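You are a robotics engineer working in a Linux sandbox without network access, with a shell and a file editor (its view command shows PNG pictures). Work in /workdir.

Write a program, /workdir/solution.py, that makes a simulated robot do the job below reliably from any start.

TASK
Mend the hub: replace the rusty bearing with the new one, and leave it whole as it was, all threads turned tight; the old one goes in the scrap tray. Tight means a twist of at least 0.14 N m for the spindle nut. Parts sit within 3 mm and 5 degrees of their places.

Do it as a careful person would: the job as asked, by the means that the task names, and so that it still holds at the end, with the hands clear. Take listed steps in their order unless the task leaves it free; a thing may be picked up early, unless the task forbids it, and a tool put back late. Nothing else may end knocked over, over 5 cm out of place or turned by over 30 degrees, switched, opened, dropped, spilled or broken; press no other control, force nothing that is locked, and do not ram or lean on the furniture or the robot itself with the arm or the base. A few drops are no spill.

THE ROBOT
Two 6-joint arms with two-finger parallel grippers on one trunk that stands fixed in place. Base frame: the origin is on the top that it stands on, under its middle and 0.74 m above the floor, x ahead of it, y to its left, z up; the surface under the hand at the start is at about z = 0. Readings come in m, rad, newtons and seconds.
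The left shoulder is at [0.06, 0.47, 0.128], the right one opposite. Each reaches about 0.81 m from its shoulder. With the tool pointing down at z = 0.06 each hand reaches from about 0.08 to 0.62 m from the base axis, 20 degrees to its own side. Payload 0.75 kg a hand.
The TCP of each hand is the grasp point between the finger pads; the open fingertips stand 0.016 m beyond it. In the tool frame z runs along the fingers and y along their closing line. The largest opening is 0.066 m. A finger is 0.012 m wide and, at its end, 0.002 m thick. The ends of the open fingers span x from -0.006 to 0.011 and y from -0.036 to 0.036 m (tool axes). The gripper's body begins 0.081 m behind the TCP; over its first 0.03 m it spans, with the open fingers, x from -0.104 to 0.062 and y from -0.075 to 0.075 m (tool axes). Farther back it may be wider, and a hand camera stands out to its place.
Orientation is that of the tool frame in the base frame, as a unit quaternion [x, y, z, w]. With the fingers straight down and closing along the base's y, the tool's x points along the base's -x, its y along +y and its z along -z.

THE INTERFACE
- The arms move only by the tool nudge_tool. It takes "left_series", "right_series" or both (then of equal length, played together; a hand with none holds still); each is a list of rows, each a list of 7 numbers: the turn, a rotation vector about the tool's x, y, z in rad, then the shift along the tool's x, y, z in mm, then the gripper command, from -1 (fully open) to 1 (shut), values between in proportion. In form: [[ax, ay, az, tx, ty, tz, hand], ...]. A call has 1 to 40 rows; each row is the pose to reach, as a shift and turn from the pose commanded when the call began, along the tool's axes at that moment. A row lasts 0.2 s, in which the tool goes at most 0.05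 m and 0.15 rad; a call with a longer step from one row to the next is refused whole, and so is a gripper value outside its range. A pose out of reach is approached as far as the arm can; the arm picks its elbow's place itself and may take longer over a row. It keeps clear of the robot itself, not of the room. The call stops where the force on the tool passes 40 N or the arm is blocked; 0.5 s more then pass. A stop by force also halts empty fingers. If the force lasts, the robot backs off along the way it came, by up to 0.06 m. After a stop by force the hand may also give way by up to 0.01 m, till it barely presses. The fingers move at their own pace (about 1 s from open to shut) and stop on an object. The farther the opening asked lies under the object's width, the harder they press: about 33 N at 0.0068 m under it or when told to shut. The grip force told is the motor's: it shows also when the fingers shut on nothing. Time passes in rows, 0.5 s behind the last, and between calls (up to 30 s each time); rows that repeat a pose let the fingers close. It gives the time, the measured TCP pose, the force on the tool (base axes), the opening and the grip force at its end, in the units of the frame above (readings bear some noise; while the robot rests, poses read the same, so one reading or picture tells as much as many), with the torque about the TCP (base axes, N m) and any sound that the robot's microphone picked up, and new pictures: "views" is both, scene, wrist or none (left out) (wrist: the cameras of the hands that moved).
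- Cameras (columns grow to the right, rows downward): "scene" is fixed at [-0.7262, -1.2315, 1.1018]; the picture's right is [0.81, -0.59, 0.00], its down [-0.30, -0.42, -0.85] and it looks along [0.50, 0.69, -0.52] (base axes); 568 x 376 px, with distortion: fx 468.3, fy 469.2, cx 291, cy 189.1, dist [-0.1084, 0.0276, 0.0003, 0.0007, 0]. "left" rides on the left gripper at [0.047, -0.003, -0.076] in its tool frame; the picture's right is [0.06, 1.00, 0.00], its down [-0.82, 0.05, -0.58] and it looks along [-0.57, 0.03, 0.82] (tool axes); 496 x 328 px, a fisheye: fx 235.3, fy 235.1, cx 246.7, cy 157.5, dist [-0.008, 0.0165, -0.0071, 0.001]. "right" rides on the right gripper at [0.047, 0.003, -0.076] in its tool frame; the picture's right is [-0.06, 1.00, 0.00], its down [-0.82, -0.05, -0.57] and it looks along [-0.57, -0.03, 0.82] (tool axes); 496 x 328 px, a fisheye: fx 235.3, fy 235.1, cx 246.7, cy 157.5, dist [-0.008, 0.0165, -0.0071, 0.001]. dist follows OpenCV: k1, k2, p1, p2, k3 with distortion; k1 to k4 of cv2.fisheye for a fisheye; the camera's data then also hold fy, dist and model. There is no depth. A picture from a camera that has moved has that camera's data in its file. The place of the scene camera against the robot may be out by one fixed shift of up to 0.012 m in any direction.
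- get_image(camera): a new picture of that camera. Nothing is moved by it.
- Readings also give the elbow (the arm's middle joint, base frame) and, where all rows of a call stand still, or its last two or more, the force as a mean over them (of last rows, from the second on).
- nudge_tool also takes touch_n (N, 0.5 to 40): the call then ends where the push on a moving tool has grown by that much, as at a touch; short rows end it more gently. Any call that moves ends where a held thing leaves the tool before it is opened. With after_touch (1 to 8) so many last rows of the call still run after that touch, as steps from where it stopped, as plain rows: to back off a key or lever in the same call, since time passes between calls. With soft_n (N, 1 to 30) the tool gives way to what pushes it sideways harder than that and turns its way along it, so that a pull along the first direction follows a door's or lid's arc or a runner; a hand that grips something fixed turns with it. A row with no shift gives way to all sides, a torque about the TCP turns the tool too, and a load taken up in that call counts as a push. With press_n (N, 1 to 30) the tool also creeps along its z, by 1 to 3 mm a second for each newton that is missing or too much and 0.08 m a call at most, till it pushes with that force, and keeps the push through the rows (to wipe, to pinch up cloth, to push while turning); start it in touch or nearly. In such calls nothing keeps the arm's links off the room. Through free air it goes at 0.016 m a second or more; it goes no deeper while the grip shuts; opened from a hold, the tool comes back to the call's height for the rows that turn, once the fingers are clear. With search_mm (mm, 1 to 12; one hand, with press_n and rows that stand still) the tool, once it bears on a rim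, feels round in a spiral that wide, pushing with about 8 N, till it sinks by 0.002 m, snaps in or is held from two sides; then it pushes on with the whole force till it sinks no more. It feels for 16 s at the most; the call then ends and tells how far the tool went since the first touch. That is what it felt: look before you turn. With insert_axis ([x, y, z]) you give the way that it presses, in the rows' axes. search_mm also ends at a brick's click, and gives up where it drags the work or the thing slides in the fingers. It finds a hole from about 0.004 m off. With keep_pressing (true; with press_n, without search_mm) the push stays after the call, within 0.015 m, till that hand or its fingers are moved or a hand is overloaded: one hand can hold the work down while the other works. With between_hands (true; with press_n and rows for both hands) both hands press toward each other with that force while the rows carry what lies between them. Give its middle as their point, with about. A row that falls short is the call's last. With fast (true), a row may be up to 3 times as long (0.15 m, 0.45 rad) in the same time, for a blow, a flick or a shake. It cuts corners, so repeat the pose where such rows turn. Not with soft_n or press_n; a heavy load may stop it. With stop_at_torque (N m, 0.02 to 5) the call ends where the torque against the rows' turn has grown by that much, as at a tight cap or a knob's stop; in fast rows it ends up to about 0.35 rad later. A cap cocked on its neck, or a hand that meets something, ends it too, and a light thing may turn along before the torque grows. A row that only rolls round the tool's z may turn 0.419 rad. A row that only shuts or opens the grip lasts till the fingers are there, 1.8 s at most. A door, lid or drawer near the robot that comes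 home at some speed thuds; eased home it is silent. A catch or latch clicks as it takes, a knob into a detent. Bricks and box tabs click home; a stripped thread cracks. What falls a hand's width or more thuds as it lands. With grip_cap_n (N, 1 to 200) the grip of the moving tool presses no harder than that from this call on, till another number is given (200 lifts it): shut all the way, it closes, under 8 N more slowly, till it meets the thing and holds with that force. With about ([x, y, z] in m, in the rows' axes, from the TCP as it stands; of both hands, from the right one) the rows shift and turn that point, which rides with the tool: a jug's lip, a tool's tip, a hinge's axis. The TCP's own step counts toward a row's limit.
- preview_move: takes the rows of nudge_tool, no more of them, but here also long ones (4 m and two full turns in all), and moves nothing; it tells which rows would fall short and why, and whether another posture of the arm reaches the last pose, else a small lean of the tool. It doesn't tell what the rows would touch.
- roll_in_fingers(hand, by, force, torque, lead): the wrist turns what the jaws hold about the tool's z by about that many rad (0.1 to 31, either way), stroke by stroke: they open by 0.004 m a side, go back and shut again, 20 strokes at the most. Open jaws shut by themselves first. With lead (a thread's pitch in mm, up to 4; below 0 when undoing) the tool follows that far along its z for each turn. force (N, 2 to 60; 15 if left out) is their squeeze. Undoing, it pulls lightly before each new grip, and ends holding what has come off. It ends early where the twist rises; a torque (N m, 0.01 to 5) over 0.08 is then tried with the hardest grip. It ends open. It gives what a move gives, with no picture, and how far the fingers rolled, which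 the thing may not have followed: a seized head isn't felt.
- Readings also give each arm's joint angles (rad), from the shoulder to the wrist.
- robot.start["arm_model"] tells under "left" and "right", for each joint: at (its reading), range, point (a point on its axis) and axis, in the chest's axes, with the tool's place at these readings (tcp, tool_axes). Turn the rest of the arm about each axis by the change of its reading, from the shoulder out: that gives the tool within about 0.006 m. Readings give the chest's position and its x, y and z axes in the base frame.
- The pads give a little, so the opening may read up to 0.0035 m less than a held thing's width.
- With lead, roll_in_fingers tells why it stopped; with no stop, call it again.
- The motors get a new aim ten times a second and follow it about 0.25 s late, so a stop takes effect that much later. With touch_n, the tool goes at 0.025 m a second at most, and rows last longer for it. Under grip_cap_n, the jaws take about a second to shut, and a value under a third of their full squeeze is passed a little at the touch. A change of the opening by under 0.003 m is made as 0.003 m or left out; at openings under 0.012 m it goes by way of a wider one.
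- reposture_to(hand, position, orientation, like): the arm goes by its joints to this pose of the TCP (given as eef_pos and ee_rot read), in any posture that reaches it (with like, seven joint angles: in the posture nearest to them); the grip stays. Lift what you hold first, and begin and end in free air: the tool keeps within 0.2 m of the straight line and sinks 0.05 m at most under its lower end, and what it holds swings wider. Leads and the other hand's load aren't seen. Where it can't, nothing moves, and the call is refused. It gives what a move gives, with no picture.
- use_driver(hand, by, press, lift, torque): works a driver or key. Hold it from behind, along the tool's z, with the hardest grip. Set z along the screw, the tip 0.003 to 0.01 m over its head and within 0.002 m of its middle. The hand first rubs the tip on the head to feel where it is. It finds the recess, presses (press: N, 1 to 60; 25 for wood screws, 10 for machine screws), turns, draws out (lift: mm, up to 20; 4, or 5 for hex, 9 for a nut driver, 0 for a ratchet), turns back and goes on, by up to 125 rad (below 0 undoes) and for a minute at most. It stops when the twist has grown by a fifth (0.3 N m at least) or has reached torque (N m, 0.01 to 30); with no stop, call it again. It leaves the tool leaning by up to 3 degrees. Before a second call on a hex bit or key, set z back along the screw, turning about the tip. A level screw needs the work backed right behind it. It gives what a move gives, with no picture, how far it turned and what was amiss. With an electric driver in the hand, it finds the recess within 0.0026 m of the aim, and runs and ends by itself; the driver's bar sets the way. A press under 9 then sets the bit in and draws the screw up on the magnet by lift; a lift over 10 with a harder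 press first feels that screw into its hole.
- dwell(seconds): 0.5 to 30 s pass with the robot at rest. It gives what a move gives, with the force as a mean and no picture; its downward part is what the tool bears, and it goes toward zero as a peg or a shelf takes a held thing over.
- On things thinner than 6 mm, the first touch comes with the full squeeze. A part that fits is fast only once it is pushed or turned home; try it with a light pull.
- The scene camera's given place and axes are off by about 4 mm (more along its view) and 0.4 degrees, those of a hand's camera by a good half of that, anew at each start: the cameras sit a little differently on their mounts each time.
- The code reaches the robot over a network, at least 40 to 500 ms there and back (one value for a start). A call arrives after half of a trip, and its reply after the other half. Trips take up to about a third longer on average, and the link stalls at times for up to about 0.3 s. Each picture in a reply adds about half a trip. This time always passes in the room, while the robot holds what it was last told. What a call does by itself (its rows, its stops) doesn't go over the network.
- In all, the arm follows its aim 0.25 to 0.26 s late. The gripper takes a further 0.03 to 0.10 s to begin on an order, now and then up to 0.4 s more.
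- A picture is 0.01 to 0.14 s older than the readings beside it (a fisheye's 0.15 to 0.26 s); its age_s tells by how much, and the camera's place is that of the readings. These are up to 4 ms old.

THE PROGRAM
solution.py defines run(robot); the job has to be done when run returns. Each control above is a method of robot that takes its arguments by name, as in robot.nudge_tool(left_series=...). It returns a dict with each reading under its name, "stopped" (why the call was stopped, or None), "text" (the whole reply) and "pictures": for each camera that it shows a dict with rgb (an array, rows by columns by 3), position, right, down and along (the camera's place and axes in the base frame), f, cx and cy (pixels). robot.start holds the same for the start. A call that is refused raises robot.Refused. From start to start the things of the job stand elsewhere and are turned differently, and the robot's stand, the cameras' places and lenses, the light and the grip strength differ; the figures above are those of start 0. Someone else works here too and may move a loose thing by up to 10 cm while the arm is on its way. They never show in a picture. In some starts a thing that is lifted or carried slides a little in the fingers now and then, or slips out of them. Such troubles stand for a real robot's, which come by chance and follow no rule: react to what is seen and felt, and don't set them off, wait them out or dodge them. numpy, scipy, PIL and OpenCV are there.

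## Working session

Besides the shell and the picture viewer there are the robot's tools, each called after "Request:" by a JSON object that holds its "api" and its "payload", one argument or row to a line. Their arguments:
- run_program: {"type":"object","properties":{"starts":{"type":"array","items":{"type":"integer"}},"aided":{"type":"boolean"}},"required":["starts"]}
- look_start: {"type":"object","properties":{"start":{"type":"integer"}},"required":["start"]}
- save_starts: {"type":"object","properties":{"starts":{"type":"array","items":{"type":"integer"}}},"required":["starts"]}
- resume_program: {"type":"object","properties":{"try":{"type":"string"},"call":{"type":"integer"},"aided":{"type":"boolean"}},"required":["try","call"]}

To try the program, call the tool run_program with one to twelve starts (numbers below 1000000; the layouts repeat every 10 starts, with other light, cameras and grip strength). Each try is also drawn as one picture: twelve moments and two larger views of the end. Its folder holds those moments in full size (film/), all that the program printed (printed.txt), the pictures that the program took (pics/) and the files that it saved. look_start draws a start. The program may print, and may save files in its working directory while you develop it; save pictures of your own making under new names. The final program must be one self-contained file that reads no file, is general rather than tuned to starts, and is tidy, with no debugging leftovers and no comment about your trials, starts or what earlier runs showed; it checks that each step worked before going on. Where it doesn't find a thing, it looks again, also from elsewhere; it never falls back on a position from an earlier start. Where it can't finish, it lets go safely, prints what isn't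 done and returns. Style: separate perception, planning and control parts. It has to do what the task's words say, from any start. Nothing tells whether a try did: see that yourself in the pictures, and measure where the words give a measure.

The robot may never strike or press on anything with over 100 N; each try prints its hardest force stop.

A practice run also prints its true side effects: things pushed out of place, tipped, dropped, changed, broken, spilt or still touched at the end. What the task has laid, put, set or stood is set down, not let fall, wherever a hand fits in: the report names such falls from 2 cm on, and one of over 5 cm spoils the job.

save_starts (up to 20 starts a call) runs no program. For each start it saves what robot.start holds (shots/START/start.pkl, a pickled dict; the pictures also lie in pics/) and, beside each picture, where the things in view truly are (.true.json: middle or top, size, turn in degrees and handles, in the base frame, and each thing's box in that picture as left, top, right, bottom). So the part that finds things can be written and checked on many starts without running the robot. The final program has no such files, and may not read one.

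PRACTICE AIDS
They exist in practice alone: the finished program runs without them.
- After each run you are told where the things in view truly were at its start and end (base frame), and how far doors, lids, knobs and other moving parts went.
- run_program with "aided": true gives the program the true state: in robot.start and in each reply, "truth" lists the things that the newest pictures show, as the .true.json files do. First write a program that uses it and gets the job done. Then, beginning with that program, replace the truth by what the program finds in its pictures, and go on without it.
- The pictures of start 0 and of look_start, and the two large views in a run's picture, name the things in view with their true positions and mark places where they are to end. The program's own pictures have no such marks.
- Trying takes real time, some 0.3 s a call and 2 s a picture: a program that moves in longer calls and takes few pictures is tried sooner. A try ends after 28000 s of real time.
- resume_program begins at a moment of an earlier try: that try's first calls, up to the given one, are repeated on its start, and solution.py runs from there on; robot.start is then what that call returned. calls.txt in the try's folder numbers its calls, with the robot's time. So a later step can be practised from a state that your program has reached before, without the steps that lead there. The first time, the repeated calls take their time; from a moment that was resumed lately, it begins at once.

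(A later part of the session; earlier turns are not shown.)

```bash
cd /workdir && cat src/41_fit.py src/42_hub.py src/50_job.py
```

```text
TIGHT = 0.42
THREAD_TOP = 0.119
PITCH = 0.0015
NUT_OPENING = 0.045


def grip_nut(hand, foot, yaw):
    foot = hand.bench.axis + np.clip(foot, NUT.seat, THREAD_TOP) * UP
    hand.settle(Pose(foot + (NUT.grip + FINGER_REACH) * UP, hand_axes(yaw)), 0.0016)
    hand.grip(NUT, Pose(foot, turn((yaw + np.pi / 2) * UP)))


def go_back(hand, angle):
    """Open on the nut and turn back for the next stroke."""
    hand.load = None
    hand.jaws(NUT_OPENING)
    hand.roll(angle)


def unscrew(hand):
    """Undo the nut by half turns, till it follows a light pull."""
    shape = with_tubes(NUT.shape, [*SPINDLE_TUBES, (0.0226, 0.026, 0.072, 0.112)], NUT.seat)
    hand.set_jaws(FULL_OPENING)
    hand.travel(hand.over_spindle(0.145), 0.002)
    nut = fit(hand.look(), shape, hand.bench.places[NUT], 0.004, 0.008)
    if nut.score < SEEN:
        raise Trouble("the nut is not to be seen")
    foot = NUT.seat if nut.place[2] < NUT.seat + 0.003 else nut.place[2]
    yaw = squared(NUT, steadied(nut), hand.chain.facing(nut.place) - np.pi / 2)
    hand.set_jaws(NUT_OPENING)
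    hand.move(Pose(hand.pose.place, hand_axes(yaw)))
    for _ in range(24):
        grip_nut(hand, foot, yaw)
        hand.roll(np.pi)
        foot += PITCH / 2
        if foot > THREAD_TOP - 0.0025 and hand.comes_free():
            return
        go_back(hand, -np.pi)
    raise Trouble("the nut does not come off")


def tighten(hand):
    """Turn on in small steps; True once the twist is well above what counts as tight."""
    start = hand.pose.place
    for step in range(30):
        hand.roll(-0.015)
        if apart(hand.pose.place, start) > 0.003 or step > 8 and hand.torque[2] < 0.17:
            return False
        if hand.torque[2] > TIGHT:
            return True
    return False


def screw_on(hand):
    """Run the nut down by half turns till the twist rises, then tighten it from a fresh grip."""
    first = hand.chain.facing(hand.bench.axis) + np.pi / 2
    hand.bring_over(SPINDLE_TOP + 0.006, first)
    hand.slide_down(THREAD_TOP)
    for stroke in range(1, 22):
        running = hand.roll(-np.pi, 0.4 if stroke < 9 else 0.05, stop_at_torque=0.17) and hand.torque[2] < 0.2
        yaw = hand.chain.unwound(hand.pose)
        back = first - yaw - wrap(first - yaw, np.pi / 3)
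        go_back(hand, back)
        grip_nut(hand, THREAD_TOP - stroke * PITCH / 2, yaw + back)
        if not running and tighten(hand):
            hand.let_go()
            return
        if stroke < 4:
            hand.lead(hand.aim.shifted(-0.002 * UP), 0.002)
    raise Trouble("the nut does not get tight")


def press_on(hand):
    """Set the cap on the hub and press till it snaps in."""
    hand.bring_over(SPINDLE_TOP + 0.006)
    hand.lower(hand.aim.place[2] - (hand.load_height() - CAP.seat) - 0.01, 0.003)
    for _ in range(18):
        if "snap" in hand.heard or not hand.lead(hand.aim.shifted(-0.002 * UP), 0.002):
            break
    if "snap" not in hand.heard:
        raise Trouble("the cap does not snap in")
    hand.let_go()


def slide_on(hand):
    """Put a ring over the spindle and lower it to its seat."""
    part = hand.load.part
    hand.bring_over(SPINDLE_TOP + 0.007)
    if part is FRESH:
        hand.settle(hand.load.hand_over(hand.bench.axis + 0.068 * UP, hand_yaw(hand.aim.axes)), 0.0006, 0.008)
    if part is OUTER:
        hand.slide_down(HUB.seat + HUB.height - part.grip + 0.004, 0.0)
    else:
        hand.slide_down(part.seat)
    hand.let_go(0.005 if part in (WASHER, OUTER) else 0.016)


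class HubCarrier:
    """Both hands on opposite studs of the hub, which is too heavy for one."""

    def __init__(self, hands, bench):
        self.hands, self.bench = hands, bench
        self.homes = self.grips = None
        self.closed = []

    def places(self):
        return np.array([hand.pose.place for hand in self.hands])

    def foot(self):
        return (self.places() - self.grips).mean(axis=0)

    def holding(self):
        return [hand for hand in self.closed if abs(hand.opening - HUB.width) < 0.004]

    def check_hold(self):
        if self.holding() != self.hands:
            raise Trouble("a stud of the hub is not in the fingers")

    def grip(self):
        """Take the studs. Where the hands were with the hub on the spindle is kept for putting it back."""
        hub, angle = self.bench.places[HUB], self.bench.hub_plan.angle
        seen = dict.fromkeys(self.hands, hub)
        stand_by(*self.hands)
        for above, radius, spin in ((0.075, 0.02, np.pi / 4), (0.03, 0.005, 0.12)):
            for hand in self.hands:
                hand.set_jaws(FULL_OPENING if above > 0.05 else STUD_OPENING)
                hand.settle(stud_grasp(hand, seen[hand], angle).shifted(above * UP), 0.002)
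                pose = fit_hub(hand.look(), seen[hand], radius, 0.003 + 0.4 * radius, spin=spin)
                if pose.score < SEEN:
                    raise Trouble("the hub is not where it was")
                seen[hand] = hand.levelled(pose) if pose.tilt < 0.04 else pose
        goals = [stud_grasp(hand, seen[hand], angle) for hand in self.hands]
        for hand, goal in zip(self.hands, goals):
            hand.settle(goal, 0.001, 0.01)
        self.closed = self.hands
        for hand in self.hands:
            hand.jaws(0.0)
            hand.anchor()
        goals = np.array([goal.place for goal in goals])
        if self.bench.threaded(HUB):
            self.homes = goals - at_height(self.bench.axis, hub.place[2])
        self.grips = self.homes + self.places() - goals
        self.check_hold()

    def move(self, places, rounds=1):
        """Bring both hands to their places, without pulling the hub between them."""
        for _ in range(rounds + 2):
            gaps = places - self.places()
            line = unit(at_height(self.places()[0] - self.places()[1], 0.0))
            gaps -= np.outer([1, -1], line) * ((gaps[0] - gaps[1]) @ line) / 2
            rounds -= lead_together({hand: hand.aim.shifted(gap) for hand, gap in zip(self.hands, gaps)}, 0.008)
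            self.check_hold()
            if not rounds:
                return
        raise Trouble("the hands were stopped with the hub")

    def carry(self, foot, rounds=1):
        self.move(self.grips + foot, rounds)

    def way_to(self, spot):
        """The hub's foot from high over the spindle to low over a spot on the bench."""
        axis, away = self.bench.axis, at_height(spot, 0.0) - self.bench.axis
        return [axis + HUB_HIGH * UP, axis + min(0.09, norm(away)) * unit(away) + HUB_HIGH * UP,
                axis + away + HUB_LOW * UP]

    def put_down(self, depth):
        """Lower the hub till it is borne."""
        borne = lower_together(self.hands, depth, 0.004)
        lead_together({hand: hand.aim.shifted(-0.004 * UP) for hand in self.hands}, 0.004)
        self.check_hold()
        return borne

    def release(self, hands):
        self.closed = []
        ease_together(hands)
        for hand in hands:
            hand.jaws(STUD_OPENING)
        for hand in hands:
            hand.move(hand.pose.shifted(0.06 * UP), 0.01)

    def to_bench(self):
        """Carry the hub from wherever it is held to its waiting place."""
        bench, start = self.bench, self.foot()
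        out = apart(start, bench.axis)
        rises = [start + rise * UP for rise in (0.01, 0.025, 0.05, 0.075) if out < 0.02 and start[2] + rise < HUB_HIGH]
        for foot in rises + [foot for foot in self.way_to(bench.hub_plan.spot) if apart(foot, bench.axis) > out - 0.02]:
            self.carry(foot)
        self.carry(bench.hub_plan.spot + 0.025 * UP, 2)
        if not self.put_down(0.06) or self.foot()[2] > 0.012:
            bench.bad_spots.append(bench.hub_plan.spot)
            bench.hub_plan = bench.hub_parking(self.hands, angles=[bench.hub_plan.angle])
            raise Trouble("the hub does not come to stand")
        bench.set_hub(at_height(self.foot(), 0.0))
        self.release(self.hands)

    def to_spindle(self):
        """Carry the hub from the bench over the spindle, and let it down to its seat."""
        bench, start = self.bench, self.places()
        for rise in (0.012, 0.035):
            self.move(start + rise * UP)
        for foot in self.way_to(bench.places[HUB].place)[::-1]:
            self.carry(foot)
        self.carry(bench.axis + (SPINDLE_TOP + 0.006) * UP, 3)
        for height in (0.112, 0.08):
            self.carry(bench.axis + height * UP, 2)
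        for k in range(5):
            self.put_down(self.foot()[2] - HUB.seat + 0.03)
            if self.foot()[2] < HUB.seat + 0.005:
                bench.set_hub(bench.seat(HUB).place)
                self.release(self.hands)
                return
            self.carry(at_height(bench.axis + 0.003 * heading(k * np.pi / 2), self.foot()[2] + 0.008), 2)
        raise Trouble("the hub does not go down")

    def let_down(self):
        """Lower the hub with whichever hands still have it, till it lies flat, and let go."""
        holding = self.holding()
        if not holding:
            return
        for hand in holding:
            hand.anchor()
        if len(holding) == 1:
            holding[0].partner.clear()
            self.swing_down(holding[0])
        for _ in range(2):
            lower_together(holding, holding[0].pose.place[2] - 0.03, 0.004)
        self.release(holding)

    def swing_down(self, hand):
        """Off the spindle, the hub hangs from its one stud: bring its rim to the bench and let it tip flat."""
        bench, grip = self.bench, self.grips[self.hands.index(hand)]
        foot = hand.pose.place - grip
        if apart(foot, bench.axis) < 0.012:
            bench.set_hub(bench.seat(HUB).place)
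            return
        stand_by(hand.partner)
        spot = bench.places[HUB].place if bench.on_bench(HUB) else bench.hub_plan.spot
        bench.set_hub(spot)
        if apart(foot, spot) > 0.02 and foot[2] > 0.04:
            hang = Pose(grip + spot + HUB_HIGH * UP - [0.0, 0.03 * hand.outward, 0.0], hand.aim.axes)
            for goal in (Pose(at_height(hand.pose.place, hang.place[2] + 0.02), hang.axes), hang):
                hand.lead(goal, 0.006)
        if hand.pose.place[2] > grip[2] + 0.04:
            hand.lead(Pose(grip + spot + 0.04 * UP, hand.aim.axes), 0.004)


# --------------------------------------------------------------------- job

TRIES = 6


class Job:
    """Strip the hub, change the bearing, and build it up again. Each step can be taken again after a mishap."""

    def __init__(self, robot):
        self.bench = Bench()
        self.hands = [Hand(robot, side, self.bench) for side in ("left", "right")]
        self.hands[0].partner, self.hands[1].partner = self.hands[::-1]
        self.scout = Scout(self.hands, self.bench)
        self.carrier = HubCarrier(self.hands, self.bench)

    @property
    def near(self):
        return self.scout.nearest(self.bench.axis)

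    def steps(self):
        """What is to be done, in order: in words, as a call, and the part that it handles."""
        def each(words, step, *parts):
            return [(words.format(part.name), partial(step, part), part) for part in parts]

        room = [("look over the bench", self.scout.map_bench, None), ("make room for the hub", self.make_room, FRESH)]
        return [("find the hub", self.take_stock, None), *room, ("sight the spindle", self.sight_hub, None),
                *each("take off the {}", self.stow, CAP, NUT, WASHER), *room,
                ("lift off the hub", self.remove_hub, HUB), ("sight the bare spindle", self.sight_fixture, None),
                *each("take off the {}", self.stow, SPACER), ("scrap the rusty bearing", self.scrap, RUSTY),
                *each("fit the {}", self.mount, FRESH, SPACER), ("put back the hub", self.refit_hub, HUB),
                *each("fit the {}", self.mount, OUTER, WASHER, NUT, CAP)]

    def attempt(self, step, part):
        for count in range(TRIES):
            try:
                if count:
                    self.recover(part)
                return step()
            except Trouble as trouble:
                print(f"Mishap: {trouble}.")
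        raise Trouble("no more tries")

    def recover(self, part):
        """Free the hands, and find out what has become of the part."""
        if not self.free_hands() and part:
            self.scout.locate(part)
        if part is HUB and not self.bench.on_bench(OUTER):
            self.check_outer()

    def check_outer(self):
        """If the outer bearing has come out of the hub, put it on the bench."""
        bench, hub = self.bench, self.bench.places[HUB]
        bench.set_hub(hub.place)
        with suppress(Trouble):
            self.scout.locate(OUTER)
            inside = OUTER.middle(hub.local(bench.places[OUTER]))
            if inside[2] > HUB.height or norm(inside[:2]) > OUTER.radius:
                self.attempt(partial(self.stow, OUTER), OUTER)
        bench.set_hub(hub.place)

    def free_hands(self):
        """Put down what is held; True if it was parked."""
        if self.carrier.holding() == self.hands:
            self.carrier.to_bench()
            return True
        self.carrier.let_down()
        return any([hand.clear() for hand in self.hands])

    def stop(self):
        """Put down whatever is held, if need be just where it is, and take the hands away."""
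        for action in (self.free_hands, self.carrier.let_down, *(hand.give_up for hand in self.hands)):
            with suppress(Trouble):
                action()
        stand_by(*self.hands)

    def take_stock(self):
        self.scout.find_hub()
        for hand in self.hands:
            above = at_height(self.bench.places[HUB].place, 0.2) + [0, hand.outward * 0.04, 0]
            self.scout.calibrate_on_hub(hand, leaning(hand, above))
            stand_by(hand)
        for part in (RUSTY, SPACER, OUTER, WASHER, NUT, CAP):
            self.bench.places[part] = self.bench.seat(part)

    def make_room(self):
        """Choose the hub's waiting place; move the new bearing if a much better one is under it."""
        bench = self.bench
        bench.hub_plan, cleared = bench.hub_parking(self.hands), bench.hub_parking(self.hands, without=[FRESH])
        if cleared.cost < bench.hub_plan.cost - 0.25:
            bench.hub_plan = cleared
            hand = self.scout.nearest(bench.places[FRESH].place)
            hand.take(FRESH)
            hand.park()

    def sight_hub(self):
        self.near.travel(self.near.over_spindle(0.165), 0.003)
        self.scout.calibrate_on_hub(self.near, self.near.over_spindle(0.165))

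    def sight_fixture(self):
        for hand in (self.near.partner, self.near):
            self.scout.calibrate_on_fixture(hand)

    def stow(self, part):
        """Get a part to stand upright on the bench."""
        for _ in range(5):
            if self.bench.on_bench(part) and self.bench.places[part].tilt < ASKEW:
                return
            hand = self.scout.hand_for(self.bench.places[part].place)
            hand.take(part)
            hand.park()
        raise Trouble(f"the {part.name} does not come to stand upright")

    def fetch(self, part):
        """Get a part upright into the hand that is to fit it, if need be by way of the bench."""
        for _ in range(4):
            place, steady = self.bench.places[part].place, self.bench.on_bench(part) or self.bench.seated(part)
            hand = self.scout.nearest(place) if part is FRESH else self.scout.hand_for(place)
            hand.take(part)
            fitter = hand if part is FRESH else self.near
            if steady and hand is fitter and abs(hand.load.lean) < ASKEW:
                return hand
            hand.park(*{fitter} - {hand})
        raise Trouble(f"the {part.name} does not come to stand upright")

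    def scrap(self):
        bench = self.bench
        hand = self.scout.nearest(bench.tray.place)
        if not bench.in_tray(RUSTY):
            if not bench.threaded(RUSTY) and self.scout.nearest(bench.places[RUSTY].place) is not hand:
                hand.partner.take(RUSTY)
                hand.partner.park(hand)
            hand.take(RUSTY)
            self.scout.see_tray(hand)
            hand.set_down(bench.tray.place + TRAY_FLOOR * UP)
        hand.set_jaws(FULL_OPENING)
        bench.places[RUSTY] = fit_part(self.scout.see_tray(hand), RUSTY, bench.places[RUSTY], 0.015, 0.012)
        if bench.places[RUSTY].score < SEEN or not bench.in_tray(RUSTY):
            raise Trouble("the rusty bearing is not in the tray")

    def mount(self, part):
        """Fit a small part, unless it is a ring that already lies in its seat, and check it."""
        hand = self.near
        if part in (NUT, CAP) or not self.bench.seated(part):
            hand = self.fetch(part)
            {NUT: screw_on, CAP: press_on}.get(part, slide_on)(hand)
        self.scout.confirm(hand, part)

    def remove_hub(self):
        if not self.bench.on_bench(HUB):
            self.carrier.grip()
            self.carrier.to_bench()
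        self.scout.remember()

    def refit_hub(self):
        if not self.bench.seated(HUB):
            self.carrier.grip()
            self.carrier.to_spindle()
        self.scout.remember()


def run(robot):
    job = Job(robot)
    steps = job.steps()
    for index, (_, step, part) in enumerate(steps):
        try:
            job.attempt(step, part)
        except Trouble:
            print("Not done:", "; ".join(words for words, _, _ in steps[index:]))
            break
    job.stop()
```

```bash
cd /workdir && cat src/43_scout.py src/20_plan.py
```

```text
class Scout:
    """Moves the hands' cameras about to learn where things are."""

    def __init__(self, hands, bench):
        self.hands, self.bench = hands, bench
        self.earlier = []

    def nearest(self, place):
        return min(self.hands, key=lambda hand: apart(hand.chain.shoulder, place))

    def hand_for(self, place):
        """The hand that does the fine work on the spindle, if it reaches a place; else the other."""
        near = self.nearest(self.bench.axis)
        return near if apart(near.chain.shoulder, place) < 0.535 else self.nearest(place)

    def find_hub(self):
        lead_together({hand: Pose(at_height(hand.pose.place, max(hand.pose.place[2], 0.32)), hand.pose.axes)
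                       for hand in self.hands}, 0.03)
        stand_by(*self.hands)
        for x, y in ((0.15, 0.06), (0.25, 0.1), (0.15, 0.22)):
            for hand in self.hands:
                hand.move(leaning(hand, [x, hand.outward * y, 0.32]))
                hub = find_capped_hub(hand.look())
                if hub.score > SEEN:
                    self.bench.places[HUB] = hand.levelled(hub)
                stand_by(hand)
                if hub.score > SEEN:
                    return
        raise Trouble("the hub is not to be seen")

    def calibrate_on_hub(self, hand, goal):
        """Learn a hand's errors at a pose over the capped hub; the first look of all fixes the spindle's axis."""
        bench = self.bench
        for radius, lean in ((0.025, 0.06), (0.006, 0.03)):
            hand.settle(goal, 0.002)
            guess = Pose(at_height(bench.places[HUB].place, HUB.seat))
            hub = fit_hub(hand.look(), guess, radius, 0.6 * radius, lean, capped=True)
            if hub.score < SEEN:
                raise Trouble(f"the {hand.side} camera does not make out the hub")
            if bench.axis is None:
                bench.axis = at_height(hand.levelled(hub).place, 0.0)
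            bench.places[HUB] = Pose(bench.seat(HUB).place, turn(hub.yaw * UP))
            hand.calibrate(hub, bench.seat(HUB).place)

    def calibrate_on_fixture(self, hand):
        hand.set_jaws(FULL_OPENING)
        for radius, lean in ((0.015, 0.05), (0.004, 0.02)):
            hand.travel(hand.over_spindle(SPINDLE_TOP + 0.02))
            fixture = fit_fixture(hand.look(), Pose(self.bench.axis), radius, radius, lean)
            if fixture.score < SEEN:
                raise Trouble(f"the {hand.side} camera does not make out the spindle")
            hand.calibrate(fixture, self.bench.axis)

    def survey(self):
        """Four views of the whole bench from above."""
        axis, views = self.bench.axis, []
        stand_by(*self.hands)
        for hand in self.hands:
            hand.move(leaning(hand, [axis[0], axis[1] / 2 + hand.outward * 0.11, 0.32]))
            views.append(hand.look())
            stand_by(hand)
            views.append(hand.look())
        return views

    def remember(self):
        """Keep how the bench looks, to tell later where a part has fallen."""
        self.earlier = [looks_of(view) for view in self.survey()]

    def map_bench(self):
        """Find the bare wood, the tray and the new bearing."""
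        bench, views = self.bench, self.survey()
        tray = find_tray(views)
        if tray.score < 0.6 and bench.tray is None:
            raise Trouble("the scrap tray is not to be seen")
        bench.free, bench.tray = free_wood(views, bench.axis), tray if tray.score >= 0.6 else bench.tray
        fresh = best_of(find_upright(views, FRESH, bench.open_to(FRESH)))
        if fresh.score > SEEN:
            bench.places[FRESH] = fresh
        else:
            self.locate(FRESH)
        for part in filter(bench.on_bench, bench.places):
            bench.free |= cells_round(bench.places[part].place, part.radius + 0.015) & ~tray_cells(bench.tray)
        self.earlier = [looks_of(view) for view in views]

    def examine(self, part, guesses, radius, depth):
        """Look closely from two sides; the best of the guesses that is not some other part."""
        bench, top = self.bench, max(part.span(guess)[1] for guess in guesses)
        place = at_height(np.mean([part.middle(guess) for guess in guesses], axis=0), top)
        hand, planner, views = self.hand_for(place), bench.planner(), []
        goal = planner.viewpoint(hand, place)
        if planner.hand_room(goal, FULL_OPENING)[0] < 0:
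            raise Trouble("there is no room to look")
        hand.set_jaws(FULL_OPENING)
        for aside in (-ASIDE, ASIDE):
            hand.travel(goal.shifted(aside * goal.axes[:, 1]), 0.004)
            views.append(hand.look())
        pose = fit_twice(views, part, guesses, radius, depth)
        for other, known in bench.places.items():
            alike = other.shape is part.shape or bench.on_bench(other) and other is not HUB
            if alike and norm(part.middle(pose) - other.middle(known)) < other.radius:
                return best_of([])
        return pose

    def examine_at(self, part, place):
        guesses = [pose for tilt in part.rests for pose in part.poses(place, tilt)]
        return self.examine(part, guesses, max(0.02, 0.6 * part.radius), 0.012)

    def see_seat(self, hand, part):
        """Look closely for a part in its place on the spindle."""
        hand.set_jaws(FULL_OPENING)
        hand.travel(hand.over_spindle(max(SPINDLE_TOP, part.seat + part.height) + 0.02), 0.003)
        shape = with_tubes(part.shape, SPINDLE_TUBES, part.seat)
        return fit(hand.look(), shape, self.bench.seat(part), 0.003, 0.006, 0.03)

    def searches(self, part, last):
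        """The looks that may find a lost part: where it last was, on the spindle, on the bench, on the hub."""
        bench = self.bench
        if last is not None:
            yield partial(self.examine_at, part, at_height(part.middle(last), part.span(last)[0]))
        heights = np.arange(part.seat, SPINDLE_TOP + 0.006, 0.01)
        tilts = [0.0] if part is HUB else np.arange(0.0, 0.9, 0.2)
        perched = [pose for z in heights for tilt in tilts for pose in part.poses(bench.axis + z * UP, tilt)]
        yield partial(self.examine, part, perched, 0.01, 0.005)
        yield partial(self.see_seat, self.nearest(bench.axis), part)
        views, allowed = self.survey(), bench.open_to(part)
        standing = [pose.place for pose in find_upright(views, part, allowed)]
        for view in views:
            for post in bench.small_posts():
                view.hide_post(*post)
        for place in find_changes(self.earlier, views, part, allowed)[:4] + standing[:3]:
            yield partial(self.examine_at, part, place)
        for angle in np.arange(np.pi / 4, 2 * np.pi, np.pi / 2) if HUB in bench.places else []:
            yield partial(self.examine_at, part, bench.places[HUB].apply(0.046 * heading(angle) + FLANGE_TOP * UP))

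    def locate(self, part):
        """Find a part that is not where it was thought to be."""
        bench, best = self.bench, best_of([])
        last = bench.places.pop(part, None)
        for look in self.searches(part, None if last is None or bench.in_line(last) else last):
            with suppress(Trouble):
                best = max(best, look(), key=part.merit)
            if part.merit(best) > SURE:
                break
        if best.score < SEEN:
            raise Trouble(f"the {part.name} is not to be seen")
        bench.places[part] = steadied(best)
        if bench.seated(part):
            bench.places[part].place = bench.seat(part).place

    def confirm(self, hand, part):
        """Make sure that a part sits in its place on the spindle."""
        bench = self.bench
        bench.places[part] = self.see_seat(hand, part)
        if bench.places[part].score < SEEN or not bench.seated(part):
            self.locate(part)
        if not bench.seated(part):
            raise Trouble(f"the {part.name} is not in its place")
        bench.places[part] = bench.seat(part)

    def see_tray(self, hand):
        """Look at the tray from above, and note if it has been moved; gives the view."""
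        bench = self.bench
        hand.travel(grasp_over(bench.tray.place, 0.17, hand.chain.facing(bench.tray.place)), 0.01)
        view = hand.look()
        tray = find_tray([view])
        if 0.7 < tray.score < 1.4 and apart(tray.place, bench.tray.place) > 0.025:
            bench.tray = tray
        return view


# ---------------------------------------------------------------- planning

TALL = 0.28
MAST = np.zeros(3)
MAST_RADIUS = 0.04
STUD_YAW = 1.4
STUD_LEAN = 0.49
STUD_OPENING = 0.024
PAD = np.array([FINGER_MIDDLE, 0.0, 0.007])
HUB_HIGH = SPINDLE_TOP + 0.016
HUB_LOW = 0.07
LEAN_RANGE = -0.75, 0.6
ROLLS = np.radians(np.arange(-135, 136, 15))
ASKEW = 0.15
ASIDE = 0.022


def hand_points(opening):
    """Points in the tool frame that outline the fingers, their rail, the cameras and the wrist."""
    half = [[FINGER_MIDDLE, opening / 2 + 0.003, FINGER_REACH], [0.062, 0.015, -0.07]]
    half += [[x * width, opening / 2 + out, z] for x in (-1, 1) for width, out, z in
             ((0.014, 0.015, -0.01), (0.028, 0.028, -0.045))]
    half += [[x, y, -0.075] for x in (-0.03, 0.0, 0.03) for y in (0.025, 0.05, 0.075)]
    half += [[x, y, -0.085] for x in (-0.104, -0.085, -0.065, -0.045) for y in (0.0, 0.024)]
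    half += [[-0.104, y, -0.115] for y in (0.0, 0.024)]
    half += [[x, 0.035, z] for x in (-0.035, 0.035) for z in (-0.13, -0.17, -0.21)]
    return np.vstack([half, np.array(half) * [1, -1, 1]])


def grasp_over(foot, tips, yaw):
    """The hand with its fingers down round an axis, their tips at some height over its foot."""
    axes = hand_axes(yaw)
    return Pose(foot + (tips + FINGER_REACH) * UP - FINGER_MIDDLE * axes[:, 0], axes)


def grasp_round(part, pose, yaw, lean):
    """The hand with its fingertips just past the middle of a part."""
    axes = hand_axes(yaw, lean)
    past = part.height / 2 - part.grip + 0.003 * np.sin(pose.tilt)
    return Pose(part.middle(pose) + axes @ [-FINGER_MIDDLE, 0.0, past - FINGER_REACH], axes)


def steadied(pose):
    """A pose without the small tilt that the camera lends an upright thing."""
    return Pose(pose.place, turn(pose.yaw * UP), pose.score) if pose.tilt < ASKEW else pose


def squared(part, pose, yaw):
    """The nearest yaw at which the jaws meet a part squarely: across its axis, or on its flats."""
    if np.sin(pose.tilt) > ASKEW:
        return yaw + wrap(bearing_of(pose.axes[:, 2]) - yaw, np.pi)
    return yaw + wrap(pose.yaw - np.pi / 2 - yaw, part.shape.period) if part.shape.period else yaw


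@dataclass
class Load:
    """A part in the fingers, with its pose in the tool frame."""
    part: Part
    pose: Pose

    @property
    def lean(self):
        """How the hand has to lean for the part to stand upright."""
        return float(np.arctan2(self.pose.axes[0, 2], -self.pose.axes[2, 2]))

    def hand_over(self, place, yaw, tilt=0.0):
        """The hand that holds the part with its lowest point at a place, as upright as it can or at a tilt."""
        axes = hand_axes(yaw, np.clip(self.lean * (abs(self.lean) > 0.05) + tilt, *LEAN_RANGE))
        middle = place + self.part.extent(Pose(place, axes).carry(self.pose).tilt) * UP
        return Pose(middle - axes @ self.part.middle(self.pose), axes)


def leaning(arm, place):
    """The hand leaning out to its own side, where its camera looks straight down."""
    return Pose(np.asarray(place, float), hand_axes(arm.outward * STUD_YAW, STUD_LEAN))


def stud_grasp(arm, hub, angle):
    """The hand on that stud of a hub which lies nearest to a heading, seen from the left hand."""
    angle = angle + wrap(hub.yaw - angle, np.pi / 2)
    stud = hub.apply(arm.outward * STUD_CIRCLE * heading(angle - hub.yaw) + HUB.grip * UP)
    return leaning(arm, stud - leaning(arm, stud).axes @ PAD)


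def posts_of(part, pose):
    """The room that a part takes, as upright posts."""
    if part is not HUB:
        return [(part.middle(pose), part.radius + 0.005, max(part.span(pose)[1], 0.02))]
    studs = [pose.apply(STUD_CIRCLE * heading(k * np.pi / 2)) for k in range(4)]
    return [(place, radius, pose.place[2] + height) for place, radius, height in
            [(pose.place, HUB.radius + 0.003, FLANGE_TOP), (pose.place, 0.03, HUB.height),
             *((stud, 0.009, STUD_TOP) for stud in studs)]]


def tray_cells(tray, margin=0.0):
    return (np.abs((GRID - tray.place) @ tray.axes)[..., :2] < TRAY_SIZE / 2 + margin).all(axis=2)


def distance_to(cells):
    return CELL * cv2.distanceTransform((~cells).astype(np.uint8), cv2.DIST_L2, 5)


def shortfall(value, wanted):
    return np.maximum(wanted - value, 0.0)


@dataclass
class HubPlan:
    """Where the hub waits, the heading of the stud that the left hand takes, and how awkward that is."""
    spot: np.ndarray
    angle: float
    cost: float


class Bench:
    """What is known of the bench: the spindle's foot, the bare wood, the tray, and where the parts are."""

    def __init__(self):
        self.axis = self.free = self.tray = self.hub_plan = None
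        self.places, self.bad_spots = {}, []

    def seat(self, part):
        return Pose(self.axis + part.seat * UP)

    def on_bench(self, part):
        return part in self.places and part.span(self.places[part])[0] < 0.02

    def in_tray(self, part):
        offset = self.tray.local(self.places[part]).place
        return self.on_bench(part) and (np.abs(offset[:2]) < TRAY_SIZE / 2 - 0.012).all()

    def in_line(self, pose):
        return pose.tilt < ASKEW and apart(pose.place, self.axis) < 0.005

    def in_seat(self, part, pose):
        return self.in_line(pose) and abs(pose.place[2] - part.seat) < 0.005

    def threaded(self, part):
        """Whether a part is upright round the spindle."""
        return part in self.places and self.in_line(self.places[part])

    def seated(self, part):
        return part in self.places and self.in_seat(part, self.places[part])

    def set_hub(self, place):
        """Note where the hub stands. The outer bearing rides in it, unless it lies on the bench."""
        self.places[HUB] = replace(self.places[HUB], place=place)
        if not self.on_bench(OUTER):
            self.places[OUTER] = Pose(place + (OUTER.seat - HUB.seat) * UP)

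    def top(self):
        """The height of the highest thing on the spindle."""
        return max([SPINDLE_TOP] + [part.span(pose)[1] for part, pose in self.places.items()])

    def open_to(self, part):
        """The cells where a part may have come to lie: on or by the wood, the tray and the fixture."""
        cells = (distance_to(self.free) < 0.03) | tray_cells(self.tray) | cells_round(self.axis, ROUND_FIXTURE)
        cells &= ~cells_round(self.axis, 0.03) & ~cells_round(MAST, MAST_RADIUS + 0.01)
        for other in filter(self.on_bench, self.places):
            cells &= ~cells_round(other.middle(self.places[other]), min(other.radius, 0.03)) | (other is part)
        return cells

    def small_posts(self):
        """The room that the spindle's stack and the small parts on the bench take."""
        parked = [part for part in self.places if self.on_bench(part) and part is not HUB]
        return [(self.axis, CAP.radius, CAP.seat + CAP.height),
                *(post for part in parked for post in posts_of(part, self.places[part]))]

    def planner(self, without=(), posts=()):
        taken = [post for part, pose in self.places.items() if part not in without for post in posts_of(part, pose)]
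        return Planner(self, [*taken, *posts])

    def hub_parking(self, arms, without=(), angles=None):
        stack = [part for part in self.places if part is HUB or not self.on_bench(part)]
        return self.planner([*stack, *without]).hub_parking(arms, self.places[HUB], angles)

    def parking(self, arms, part):
        """A spot for a small part that leaves room for the hub."""
        kept = [] if self.on_bench(HUB) else [(self.hub_plan.spot, HUB.radius + 0.01, HUB.height)]
        return self.planner(posts=kept).parking(arms, part)


class Planner:
    """Finds room on the bench for parts and hands. Posts are (place, radius, height)."""

    LEVELS = np.array([0.001, 0.015, 0.036, 0.05, 0.075, 0.101, 0.115, 0.15, TALL + 0.005])

    def __init__(self, bench, posts):
        axis, tray = bench.axis, bench.tray
        low = cells_round(axis, ROUND_FIXTURE) | tray_cells(tray, 0.03)
        heights = np.where(bench.free, 0.0, np.where(low, 0.013, TALL))
        heights[tray_cells(tray)] = TRAY_HEIGHT
        heights[tray_cells(tray, -0.012)] = TRAY_FLOOR
        fixed = [(MAST, MAST_RADIUS, 2 * TALL), (axis, 0.025, RUSTY.seat), (axis, 0.012, SPINDLE_TOP)]
        for place, radius, height in fixed + posts:
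            heights = np.maximum(heights, height * cells_round(place, radius))
        self.axis = axis
        self.distances = np.array([distance_to(heights >= level) - distance_to(heights < level)
                                   for level in self.LEVELS])
        usable = np.all([self.distances[0] > 0.025, *(~cells_round(spot, 0.025) for spot in bench.bad_spots)], axis=0)
        self.spots = GRID[::2, ::2][usable[::2, ::2]]

    def room(self, points):
        """How far each point is from the nearest thing that stands higher than it."""
        cells = np.round((points - GRID[0, 0])[..., :2] / CELL).astype(int)
        cells = np.clip(cells, 0, np.array(GRID.shape[:2]) - 1)
        level = np.maximum(np.searchsorted(self.LEVELS, points[..., 2] - 0.005) - 1, 0)
        return self.distances[level, cells[..., 0], cells[..., 1]]

    def hand_room(self, pose, opening, shifts=np.zeros((1, 3))):
        return self.room(pose.apply(hand_points(opening)) + shifts[:, None]).min(axis=1)

    def awkwardness(self, arm, hand, opening):
        """How much room a hand lacks, and a little for a wrist that is far from mid roll."""
        lacks = shortfall(self.room(hand.apply(hand_points(opening))), 0.035)
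        roll = abs(wrap(hand_yaw(hand.axes) - arm.chain.facing(hand.place)))
        return lacks.max() + lacks.mean() + 0.003 * roll + 0.1 * shortfall(-roll, -2.6)

    def roomiest(self, arm, place, hand_at, opening):
        """Of the hand's poses over a place at all yaws, the one with the most room."""
        return min((hand_at(arm.chain.facing(place) + roll) for roll in ROLLS),
                   key=lambda hand: self.awkwardness(arm, hand, opening))

    def viewpoint(self, arm, place):
        """The hand a little above a place, as low and as upright as there is room for, also to its sides."""
        def hand_at(above, lean, yaw):
            axes = hand_axes(yaw, lean)
            return Pose(place + above * UP - FINGER_REACH * axes[:, 2], axes)

        opening = FULL_OPENING + 2 * ASIDE
        hands = [self.roomiest(arm, place, partial(hand_at, above, lean), opening)
                 for lean in (0.0, 0.55) for above in (0.025, 0.05, 0.09)]
        return max(hands, key=lambda hand: min(self.hand_room(hand, opening)[0], 0.01))

    def grasp(self, arm, part, pose, opening, failed):
        """The yaw and lean at which to take a part: along its axis if there is room, and not as it has failed."""
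        choices = []
        for roll in ROLLS:
            yaw = squared(part, pose, arm.chain.facing(pose.place) + roll)
            along = np.arctan2(pose.axes[:, 2] @ heading(yaw), pose.axes[2, 2]) * (pose.tilt > ASKEW)
            for lean in (np.clip(along, *LEAN_RANGE), 0.0, -0.35, 0.3, *LEAN_RANGE):
                hand = grasp_round(part, pose, yaw, lean)
                cost = self.awkwardness(arm, hand, opening) + 0.02 * abs(lean - along) + 0.015 * (lean != along)
                cost += sum(0.05 * shortfall(norm(turn_vector(hand.axes @ axes.T)), 0.6) for axes in failed)
                choices.append((cost, yaw, lean))
        return min(choices)[1:]

    def detour(self, arm, start, end):
        """A pose halfway between two others, set aside if the hand needs room on the way."""
        middle = arm.chain.between(start, end, 2)[0]
        across = heading(bearing_of(end.place - start.place) + np.pi / 2)

        def cost(aside):
            via = middle.shifted(aside * across)
            way = arm.chain.between(start, via, 5) + arm.chain.between(via, end, 5)
            room = [self.hand_room(pose, FULL_OPENING)[0] for pose in way]
            return shortfall(np.array(room), 0.03).sum() + 0.05 * abs(aside)

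        return middle.shifted(min((0.0, 0.03, -0.03, 0.06, -0.06), key=cost) * across)

    def parking(self, arms, part):
        """A free spot near the spindle where these arms reach a small part."""
        hands = [grasp_over(np.zeros(3), part.grip, yaw) for yaw in np.arange(-np.pi, np.pi, np.pi / 6)]
        room = np.max([self.hand_room(hand, FULL_OPENING, self.spots) for hand in hands], axis=0)
        lacks = 2 * shortfall(self.room(self.spots), part.radius + 0.03) + shortfall(room, 0.03)
        for arm in arms:
            out = np.linalg.norm((self.spots - arm.chain.shoulder)[:, :2], axis=1)
            lacks += shortfall(out, 0.2) + shortfall(-out, -0.47 if len(arms) == 1 else -0.53)
        return self.spots[np.argmin(10 * lacks + np.linalg.norm(self.spots - self.axis, axis=1))]

    def hub_parking(self, arms, hub, angles):
        """A free spot that both hands reach with the hub, and which studs they take, unless that is given."""
        choices = []
        for angle in angles or [np.pi / 2 + wrap(hub.yaw - way * 0.2, np.pi / 2) + way * 0.2 for way in (-1, 1)]:
            lacks = (shortfall(self.room(self.spots), 0.055)
                     + shortfall(self.room(self.spots + 0.022 * UP), HUB.radius + 0.02))
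            strain = np.zeros(len(self.spots))
            for arm in arms:
                hand = stud_grasp(arm, replace(hub, place=np.zeros(3)), angle)
                wrist = hand.along(-WRIST_BEHIND) + HUB_LOW * UP
                reach = np.linalg.norm(self.spots + wrist - arm.chain.shoulder, axis=1)
                lacks += shortfall(self.hand_room(hand, STUD_OPENING, self.spots), 0.02) + shortfall(-reach, -0.57)
                strain = np.maximum(strain, reach)
            cost = 30 * lacks + strain + 8 * shortfall(-strain, -0.525) + np.linalg.norm(self.spots - self.axis, axis=1)
            choices.append(HubPlan(self.spots[cost.argmin()], angle, cost.min()))
        return min(choices, key=lambda plan: plan.cost)
```

```bash
cd /workdir && cat src/12_parts.py src/13_find.py src/11_hand.py
```

```text
@dataclass(frozen=True, eq=False)
class Part:
    """A part of the hub: its look and size, the height of its seat, how wide it is in the jaws,
    how far above its foot the fingertips end, and the tilts at which it can lie on the bench."""
    name: str
    shape: Shape
    radius: float
    height: float
    seat: float
    width: float
    grip: float
    rests: tuple = (0.0,)

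    def middle(self, pose):
        return pose.along(self.height / 2)

    def extent(self, tilt):
        """How far it reaches above and below its middle at a tilt."""
        return (self.height * abs(np.cos(tilt)) + self.width * np.sin(tilt)) / 2

    def span(self, pose):
        """The heights of its lowest and its highest point."""
        return self.middle(pose)[2] + self.extent(pose.tilt) * np.array([-1, 1])

    def merit(self, pose):
        """How well it was seen, less something for a tilt at which it cannot rest: a ring's tilt is ambiguous."""
        return pose.score - 0.2 * min(abs(pose.tilt - rest) for rest in self.rests)

    def lying(self, pose):
        """How it comes to rest when it is let go in a pose."""
        tilt = min(self.rests, key=lambda rest: abs(rest - pose.tilt))
        under = self.middle(pose) - self.extent(pose.tilt) * UP
        if not tilt:
            return Pose(under, turn(pose.yaw * UP))
        return min(self.poses(under, tilt), key=lambda rest: norm(rest.axes[:, 2] - pose.axes[:, 2]))

    def poses(self, place, tilt):
        """The ways it may lie on a place at a tilt."""
        headings = np.arange(0, 2 * np.pi, 0.22 / max(np.sin(tilt), 0.01))
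        turns = [turn(yaw * UP) @ turn([0.0, tilt, 0.0]) for yaw in headings]
        return [Pose(place + self.extent(tilt) * UP - self.height / 2 * axes[:, 2], axes) for axes in turns]


SPINDLE_TOP = 0.124
SPINDLE_TUBES = ((0.0, 0.008, 0.0, 0.120),)
PLATE_HALF = 0.0692
ROUND_FIXTURE = 0.125
STUD_CIRCLE = 0.051
STUD_TOP = 0.0583
FLANGE_TOP = 0.032


def plate_outlines():
    bolts = [circle(0.0057, 0.0129, (0.0572 * x, 0.0572 * y)) for x in (-1, 1) for y in (-1, 1)]
    return polygon(4, PLATE_HALF * np.sqrt(2), 0.0067, 30, np.pi / 4) + bolts


def stud_outlines():
    return [circle(0.0051, STUD_TOP, STUD_CIRCLE * heading(k * np.pi / 2)[:2]) for k in range(4)]


def ring(outer, bore, height):
    return circle(outer, height, count=46), circle(bore, height, count=30)


def with_tubes(shape, tubes, seat=0.0):
    """A shape at its seat among other things, whose tubes hide some of it."""
    lowered = tuple((inner, outer, foot - seat, top - seat) for inner, outer, foot, top in tubes)
    return replace(shape, tubes=shape.tubes + lowered)


BEARING_SHAPE = Shape.of(*ring(0.0188, 0.014, 0.016), circle(0.0229, 0.001),
                         tubes=[(0.014, 0.0185, 0.0, 0.016)])
HUB_TUBES = [(0.0226, 0.026, FLANGE_TOP, 0.072)]
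HUB_RINGS = circle(0.063, FLANGE_TOP), circle(0.030, FLANGE_TOP), *ring(0.0265, 0.0226, 0.072)

CAP_RINGS = circle(0.0255, 0.008), circle(0.0223, 0.0103), circle(0.0178, 0.035)
CAP_SHAPE = Shape.of(*CAP_RINGS, circle(0.0222, 0.0), walls=[((0.0223, 0.0103), (0.0212, 0.03))],
                     tubes=[(0.0, 0.0215, 0.005, 0.028), (0.0, 0.016, 0.005, 0.0349), (0.0, 0.0252, 0.005, 0.008)])
NUT_CORNERS = [line(corner + 0.003 * UP, corner + 0.013 * UP, 3)
               for corner in (0.0162 * heading(k * np.pi / 3) for k in range(6))]
NUT_SHAPE = Shape.of(*polygon(6, 0.0162, 0.0163, 7), *polygon(6, 0.0159, 0.0012, 5), *NUT_CORNERS,
                     circle(0.0096, 0.016, count=28), tubes=[(0.0096, 0.0133, 0.0, 0.016)], period=np.pi / 3)
SPACER_SHAPE = Shape.of(*ring(0.0125, 0.0099, 0.029), circle(0.0124, 0.0, count=36),
                        tubes=[(0.0099, 0.0122, 0.0, 0.029)], walls=[((0.0125, 0.0), (0.0125, 0.029))])
HUB_SHAPE = Shape.of(*HUB_RINGS, *stud_outlines(), tubes=HUB_TUBES, period=np.pi / 2)

CAP = Part("cap", CAP_SHAPE, 0.0255, 0.035, 0.107, 0.0435, 0.011, (0.0, 1.73, np.pi))
NUT = Part("nut", NUT_SHAPE, 0.0162, 0.016, 0.110, 0.0276, 0.0055, (0.0, np.pi / 2))
WASHER = Part("washer", Shape.of(*ring(0.0165, 0.0092, 0.003)), 0.0165, 0.003, 0.106, 0.0305, 0.0)
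OUTER = Part("outer bearing", Shape.of(*ring(0.0191, 0.0105, 0.016)), 0.0191, 0.016, 0.090, 0.0365, 0.007)
HUB = Part("hub", HUB_SHAPE, 0.063, 0.072, 0.040, 0.011, 0.046)
SPACER = Part("spacer", SPACER_SHAPE, 0.0125, 0.029, 0.061, 0.0234, 0.012, (0.0, np.pi / 2))
RUSTY = Part("rusty bearing", BEARING_SHAPE, 0.0229, 0.016, 0.045, 0.0434, 0.0045)
FRESH = Part("new bearing", BEARING_SHAPE, 0.0229, 0.016, 0.045, 0.0434, 0.0045)

FIXTURE_TUBES = [(0.0, 0.022, 0.0, 0.045), *SPINDLE_TUBES]
SPINDLE_TIP = Shape.of(circle(0.008, SPINDLE_TOP, count=24))
BARE_PLATE = Shape.of(*plate_outlines(), tubes=FIXTURE_TUBES, period=np.pi / 2)
FIXTURE = Shape.of(*plate_outlines(), (SPINDLE_TIP.points, SPINDLE_TIP.tangents),
                   tubes=FIXTURE_TUBES, period=np.pi / 2)

TRAY_SIZE = np.array([0.14, 0.11])
TRAY_HEIGHT = 0.028
TRAY_FLOOR = 0.004

SEEN = 0.36
SURE = 0.48
CELL = 0.005
GRID = np.stack(np.meshgrid(np.arange(-0.25, 0.55, CELL), np.arange(-0.5, 0.5, CELL), [0.0],
                            indexing="ij"), axis=-1)[:, :, 0]


def fit(view, shape, guess, radius, depth, lean=0.01):
    """The best pose of a shape within radius of a guess and within depth of its height."""
    spread = np.r_[[2 * radius] * 2, max(depth, 0.0005) / 2, lean, lean, 0.2]
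    turns = [turn(spin * UP) for spin in np.arange(0, shape.period or 0.1, 0.13)]
    if lean > 0.045:
        turns += [turn(lean * heading(k * np.pi / 3)) @ spun for k in range(6) for spun in turns]
    rough = [pose for spun in turns
             for pose in search(view, shape, replace(guess, axes=guess.axes @ spun), radius, depth)]
    fits = []
    for pose in sorted(rough, key=lambda pose: -pose.score)[:4]:
        prior = Pose(guess.place, turn_between(pose.axes[:, 2], guess.axes[:, 2]) @ pose.axes)
        fits.append(refine(view, shape, pose, spread, prior))
    return best_of(fits)


def fit_hub(view, guess, radius, depth, lean=0.03, spin=np.pi / 4, capped=False):
    """The hub by its rims, or with its cap on by flange and cap; then by its studs as well."""
    rims, tubes = HUB_RINGS, HUB_TUBES
    if capped:
        lift = CAP.seat - HUB.seat
        rims = *HUB_RINGS[:2], *((points + lift * UP, tangents) for points, tangents in CAP_RINGS)
        tubes = [(0.0, 0.026, FLANGE_TOP, 0.072), (0.0, 0.0215, 0.0, 0.028 + lift)]
    whole = Shape.of(*rims, *stud_outlines(), tubes=tubes, period=np.pi / 2)
    pose = fit(view, Shape.of(*rims, tubes=tubes), guess, radius, depth, lean)
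    spread = np.r_[[0.004] * 3, lean, lean, 0.1]
    return refine(view, whole, refine(view, whole, best_spin(view, whole, pose, spin), spread), spread)


def fit_part(view, part, guess, radius, depth, lean=0.02):
    """A part near a guess. Only where it stands upright is it tried at every spin."""
    if part is HUB:
        return fit_hub(view, guess, radius, depth)
    return fit(view, part.shape if guess.tilt < 1 else replace(part.shape, period=0.0), guess, radius, depth, lean)


def fit_twice(views, part, guesses, radius, depth):
    """The pose of a part that two views agree on best. Parallax between them counts against it."""
    fits = sorted((fit_part(views[0], part, guess, radius, depth, 0.04) for guess in guesses), key=part.merit)
    shape, base = replace(part.shape, period=0.0), unit(views[1].camera.place - views[0].camera.place)
    agreed = []
    for first in fits[-24:]:
        second = fit(views[1], shape, first, 0.003, 0.002, 0.04)
        parallax = abs((part.middle(second) - part.middle(first)) @ base)
        agreed.append(replace(first, score=np.sqrt(first.score * second.score) - 50 * max(parallax - 0.002, 0.0)))
    return max(agreed, key=part.merit)


def fit_held(view, part, guess, hand):
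    """A part in the fingers of a hand: near a guess, unless it is seen much better slid or tipped."""
    shape, middle = replace(part.shape, period=0.0), part.middle(guess)
    fits = [(0.0, fit(view, shape, guess, 0.004, 0.003, 0.02))]
    for angle in np.arange(-4, 5) * 0.2 if fits[0][1].score < SURE else []:
        spin = turn(angle * hand.axes[:, 1])
        pose = fit(view, shape, Pose(middle + spin @ (guess.place - middle), spin @ guess.axes), 0.007, 0.009, 0.03)
        _, y, z = part.middle(hand.local(pose))
        if abs(y) < 0.002 and z < FINGER_REACH + part.extent(pose.tilt):
            fits.append((0.08 + 0.2 * abs(angle), pose))
    return max(fits, key=lambda entry: entry[1].score - entry[0])[1]


def fit_fixture(view, guess, radius, depth, lean=0.03):
    """The bare fixture: its plate first, then the spindle's tip, which shows how it leans."""
    plate = fit(view, BARE_PLATE, guess, radius, depth, min(lean, 0.04))
    tip = fit(view, SPINDLE_TIP, plate, 0.003 + 0.2 * lean, 0.0)
    leaning = turn_between(plate.axes[:, 2], unit(tip.along(SPINDLE_TOP) - plate.place))
    spread = np.r_[[0.004] * 3, 0.03, 0.03, 0.1]
    return refine(view, FIXTURE, replace(plate, axes=leaning @ plate.axes), spread)


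def blobs(mask, least):
    """The cells of each patch of a mask that has some size, the largest first."""
    count, labels, stats, _ = cv2.connectedComponentsWithStats(mask.astype(np.uint8))
    order = sorted(range(1, count), key=lambda k: -stats[k, cv2.CC_STAT_AREA])
    return [np.argwhere(labels == k) for k in order if stats[k, cv2.CC_STAT_AREA] >= least]


def find_capped_hub(view):
    """The hub under the red patch that looks most like it."""
    red = (view.chroma[..., 0] > 0.55) & (view.chroma[..., 1] < 0.4 * view.chroma[..., 0]) & (view.usable > 0)
    places = [view.on_level(cells.mean(axis=0)[::-1], CAP.seat + 0.025) for cells in blobs(red, 150)[:3]]
    return best_of(fit_hub(view, Pose(at_height(place, HUB.seat)), 0.02, 0.015, 0.04, capped=True) for place in places)


def tint(view):
    """Each pixel's colour against that of the wooden bench top in this picture."""
    woody = (np.abs(view.chroma - [0.24, 0.33]) < [0.14, 0.16]).all(axis=2) & (view.usable > 0)
    return view.chroma - (np.median(view.chroma[woody], axis=0) if woody.sum() > 500 else [0.24, 0.33])


def oddness(view, z):
    """For each cell, from 0 to 1, how unlike bare wood it looks at a height."""
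    shade = cv2.medianBlur(np.clip(view.bright, 0, 255).astype(np.uint8), 51)
    odd = np.maximum(np.linalg.norm(tint(view), axis=2) / 0.2, np.abs(np.log((view.bright + 5) / (shade + 5.0))) / 0.5)
    return sample((np.minimum(odd, 1) * view.usable).astype(np.float32), view.project(GRID + z * UP))


def peaks(values, least, allowed):
    """The places where a map is higher than all round, the highest first."""
    cells = np.argwhere((values >= cv2.dilate(values, np.ones((7, 7)))) & (values > least) & allowed)
    return [GRID[tuple(cell)] for cell in sorted(cells, key=lambda cell: -values[tuple(cell)])]


def find_upright(views, part, allowed):
    """The poses in which some view shows a part standing on the bench, the likeliest first."""
    poses, found, size = [], [], part.radius / CELL
    for view in views:
        odd = oddness(view, part.height / 2)
        patches = cv2.GaussianBlur(odd, (0, 0), 0.6 * size) - cv2.GaussianBlur(odd, (0, 0), 1.8 * size)
        poses += [fit_part(view, part, Pose(place), 0.012, 0.012, 0.01) for place in peaks(patches, 0.08, allowed)[:8]]
    for pose in sorted(poses, key=lambda pose: -pose.score):
        if pose.score > 0.3 and all(apart(pose.place, other.place) > 0.03 for other in found):
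            found.append(Pose(at_height(pose.place, 0.0), turn(pose.yaw * UP), pose.score))
    return found


def looks_of(view):
    """The colour of each cell just above the bench, and whether it is seen."""
    pixels = view.project(GRID + 0.01 * UP)
    return sample(np.dstack([view.chroma, 0.5 * np.log(view.bright + 6)]), pixels), sample(view.usable, pixels) > 0.99


def find_changes(earlier, views, part, allowed):
    """Where something of a part's size has appeared since the earlier looks from the same places."""
    change = seen = np.zeros(GRID.shape[:2])
    for (old, was_seen), view in zip(earlier, views):
        new, usable = looks_of(view)
        usable &= was_seen
        new -= np.median((new - old)[usable], axis=0)
        beyond = np.maximum(new - cv2.dilate(old, np.ones((3, 3))), cv2.erode(old, np.ones((3, 3))) - new)
        change = change + usable * np.clip(beyond.max(axis=2) / 0.15, 0, 1) * oddness(view, 0.01)
        seen = seen + usable
    return peaks(cv2.GaussianBlur(change / np.maximum(seen, 1.5), (0, 0), 0.6 * part.radius / CELL), 0.08, allowed)


def find_tray(views):
    """The yellow tray's pose, with the share of its area that was seen as its score."""
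    seen = yellow = np.zeros(GRID.shape[:2])
    for view in views:
        pixels = view.project(GRID + TRAY_HEIGHT * 0.8 * UP)
        usable, colour = sample(view.usable, pixels) > 0.99, sample(tint(view), pixels)
        seen, yellow = seen + usable, yellow + usable * (colour[..., 1] > 0.35) * (np.abs(colour[..., 0]) < 0.2)
    patches = blobs(closed(yellow > 0.45 * seen + 0.01, 0.01), 0.15 * TRAY_SIZE.prod() / CELL ** 2)
    if not patches:
        return Pose(np.zeros(3))
    middle, size, angle = cv2.minAreaRect(GRID[tuple(patches[0].T)][:, :2].astype(np.float32))
    yaw = np.radians(angle) + (size[0] < size[1]) * np.pi / 2
    return Pose(np.r_[middle, 0.0], turn(yaw * UP), float(np.prod(size) / TRAY_SIZE.prod()))


def free_wood(views, axis):
    """The cells that most views show as bare wood; round the hub, which hides them, one is enough."""
    seen = wood = np.zeros(GRID.shape[:2])
    for view in views:
        pixels = view.project(GRID)
        usable, colour = sample(view.usable, pixels) > 0.99, sample(tint(view), pixels)
        seen, wood = seen + usable, wood + usable * (np.abs(colour) < [0.12, 0.16]).all(axis=2)
    free = ~closed(wood <= 0.6 * seen * ~cells_round(axis, ROUND_FIXTURE), 0.01)
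    for cells in blobs(~free, 1):
        free[tuple(cells.T)] = len(cells) * CELL ** 2 < 0.003
    return free


def closed(mask, radius):
    size = 2 * round(radius / CELL) + 1
    disc = cv2.getStructuringElement(cv2.MORPH_ELLIPSE, (size, size))
    return cv2.morphologyEx(mask.astype(np.uint8), cv2.MORPH_CLOSE, disc) > 0


def cells_round(place, radius):
    return np.linalg.norm((GRID - place)[..., :2], axis=2) < radius


FULL_OPENING = 0.066
WRIST_BEHIND = 0.2
FINGER_REACH = 0.016
FINGER_MIDDLE = 0.0025


def fingertip_shape(opening):
    """The outline of both fingertips in the tool frame."""
    lines = []
    for side in (-1, 1):
        y = side * opening / 2
        lines += [line([0.0076, y, 0.016], [-0.0015, y, 0.016], 8),
                  line([-0.0015, y, 0.014], [-0.0107, y + side * 0.0027, -0.009], 12),
                  line([0.0089, y + side * 0.001, 0.016], [0.0133, y + side * 0.0142, -0.009], 16)]
    return Shape.of(*lines)


def finger_outlines(opening):
    """Closed outlines in the tool frame that cover the fingers in a hand's picture."""
    outline = np.array([[0.008, 0.0, 0.016], [0.017, 0.025, -0.029], [0.024, 0.06, -0.035],
                        [0.0, 0.12, -0.07], [-0.06, 0.008, -0.085], [-0.0107, 0.0027, -0.009],
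                        [-0.0015, 0.0, 0.016]]) + [0.0, opening / 2, 0.0]
    return outline, outline * [1, -1, 1]


def calibrate_mount(picture, mount, opening):
    """The camera's true place on the hand, from where it sees the fingertips."""
    view, shape = View(picture, mount), fingertip_shape(opening)
    origin, spread = Pose(np.zeros(3)), np.r_[[0.003] * 3, [0.0] * 3]
    best = best_of(refine(view, shape, rough, spread, origin) for rough in search(view, shape, origin, 0.008, 0.007))
    return Pose(mount.place - best.place, mount.axes, best.score)
```

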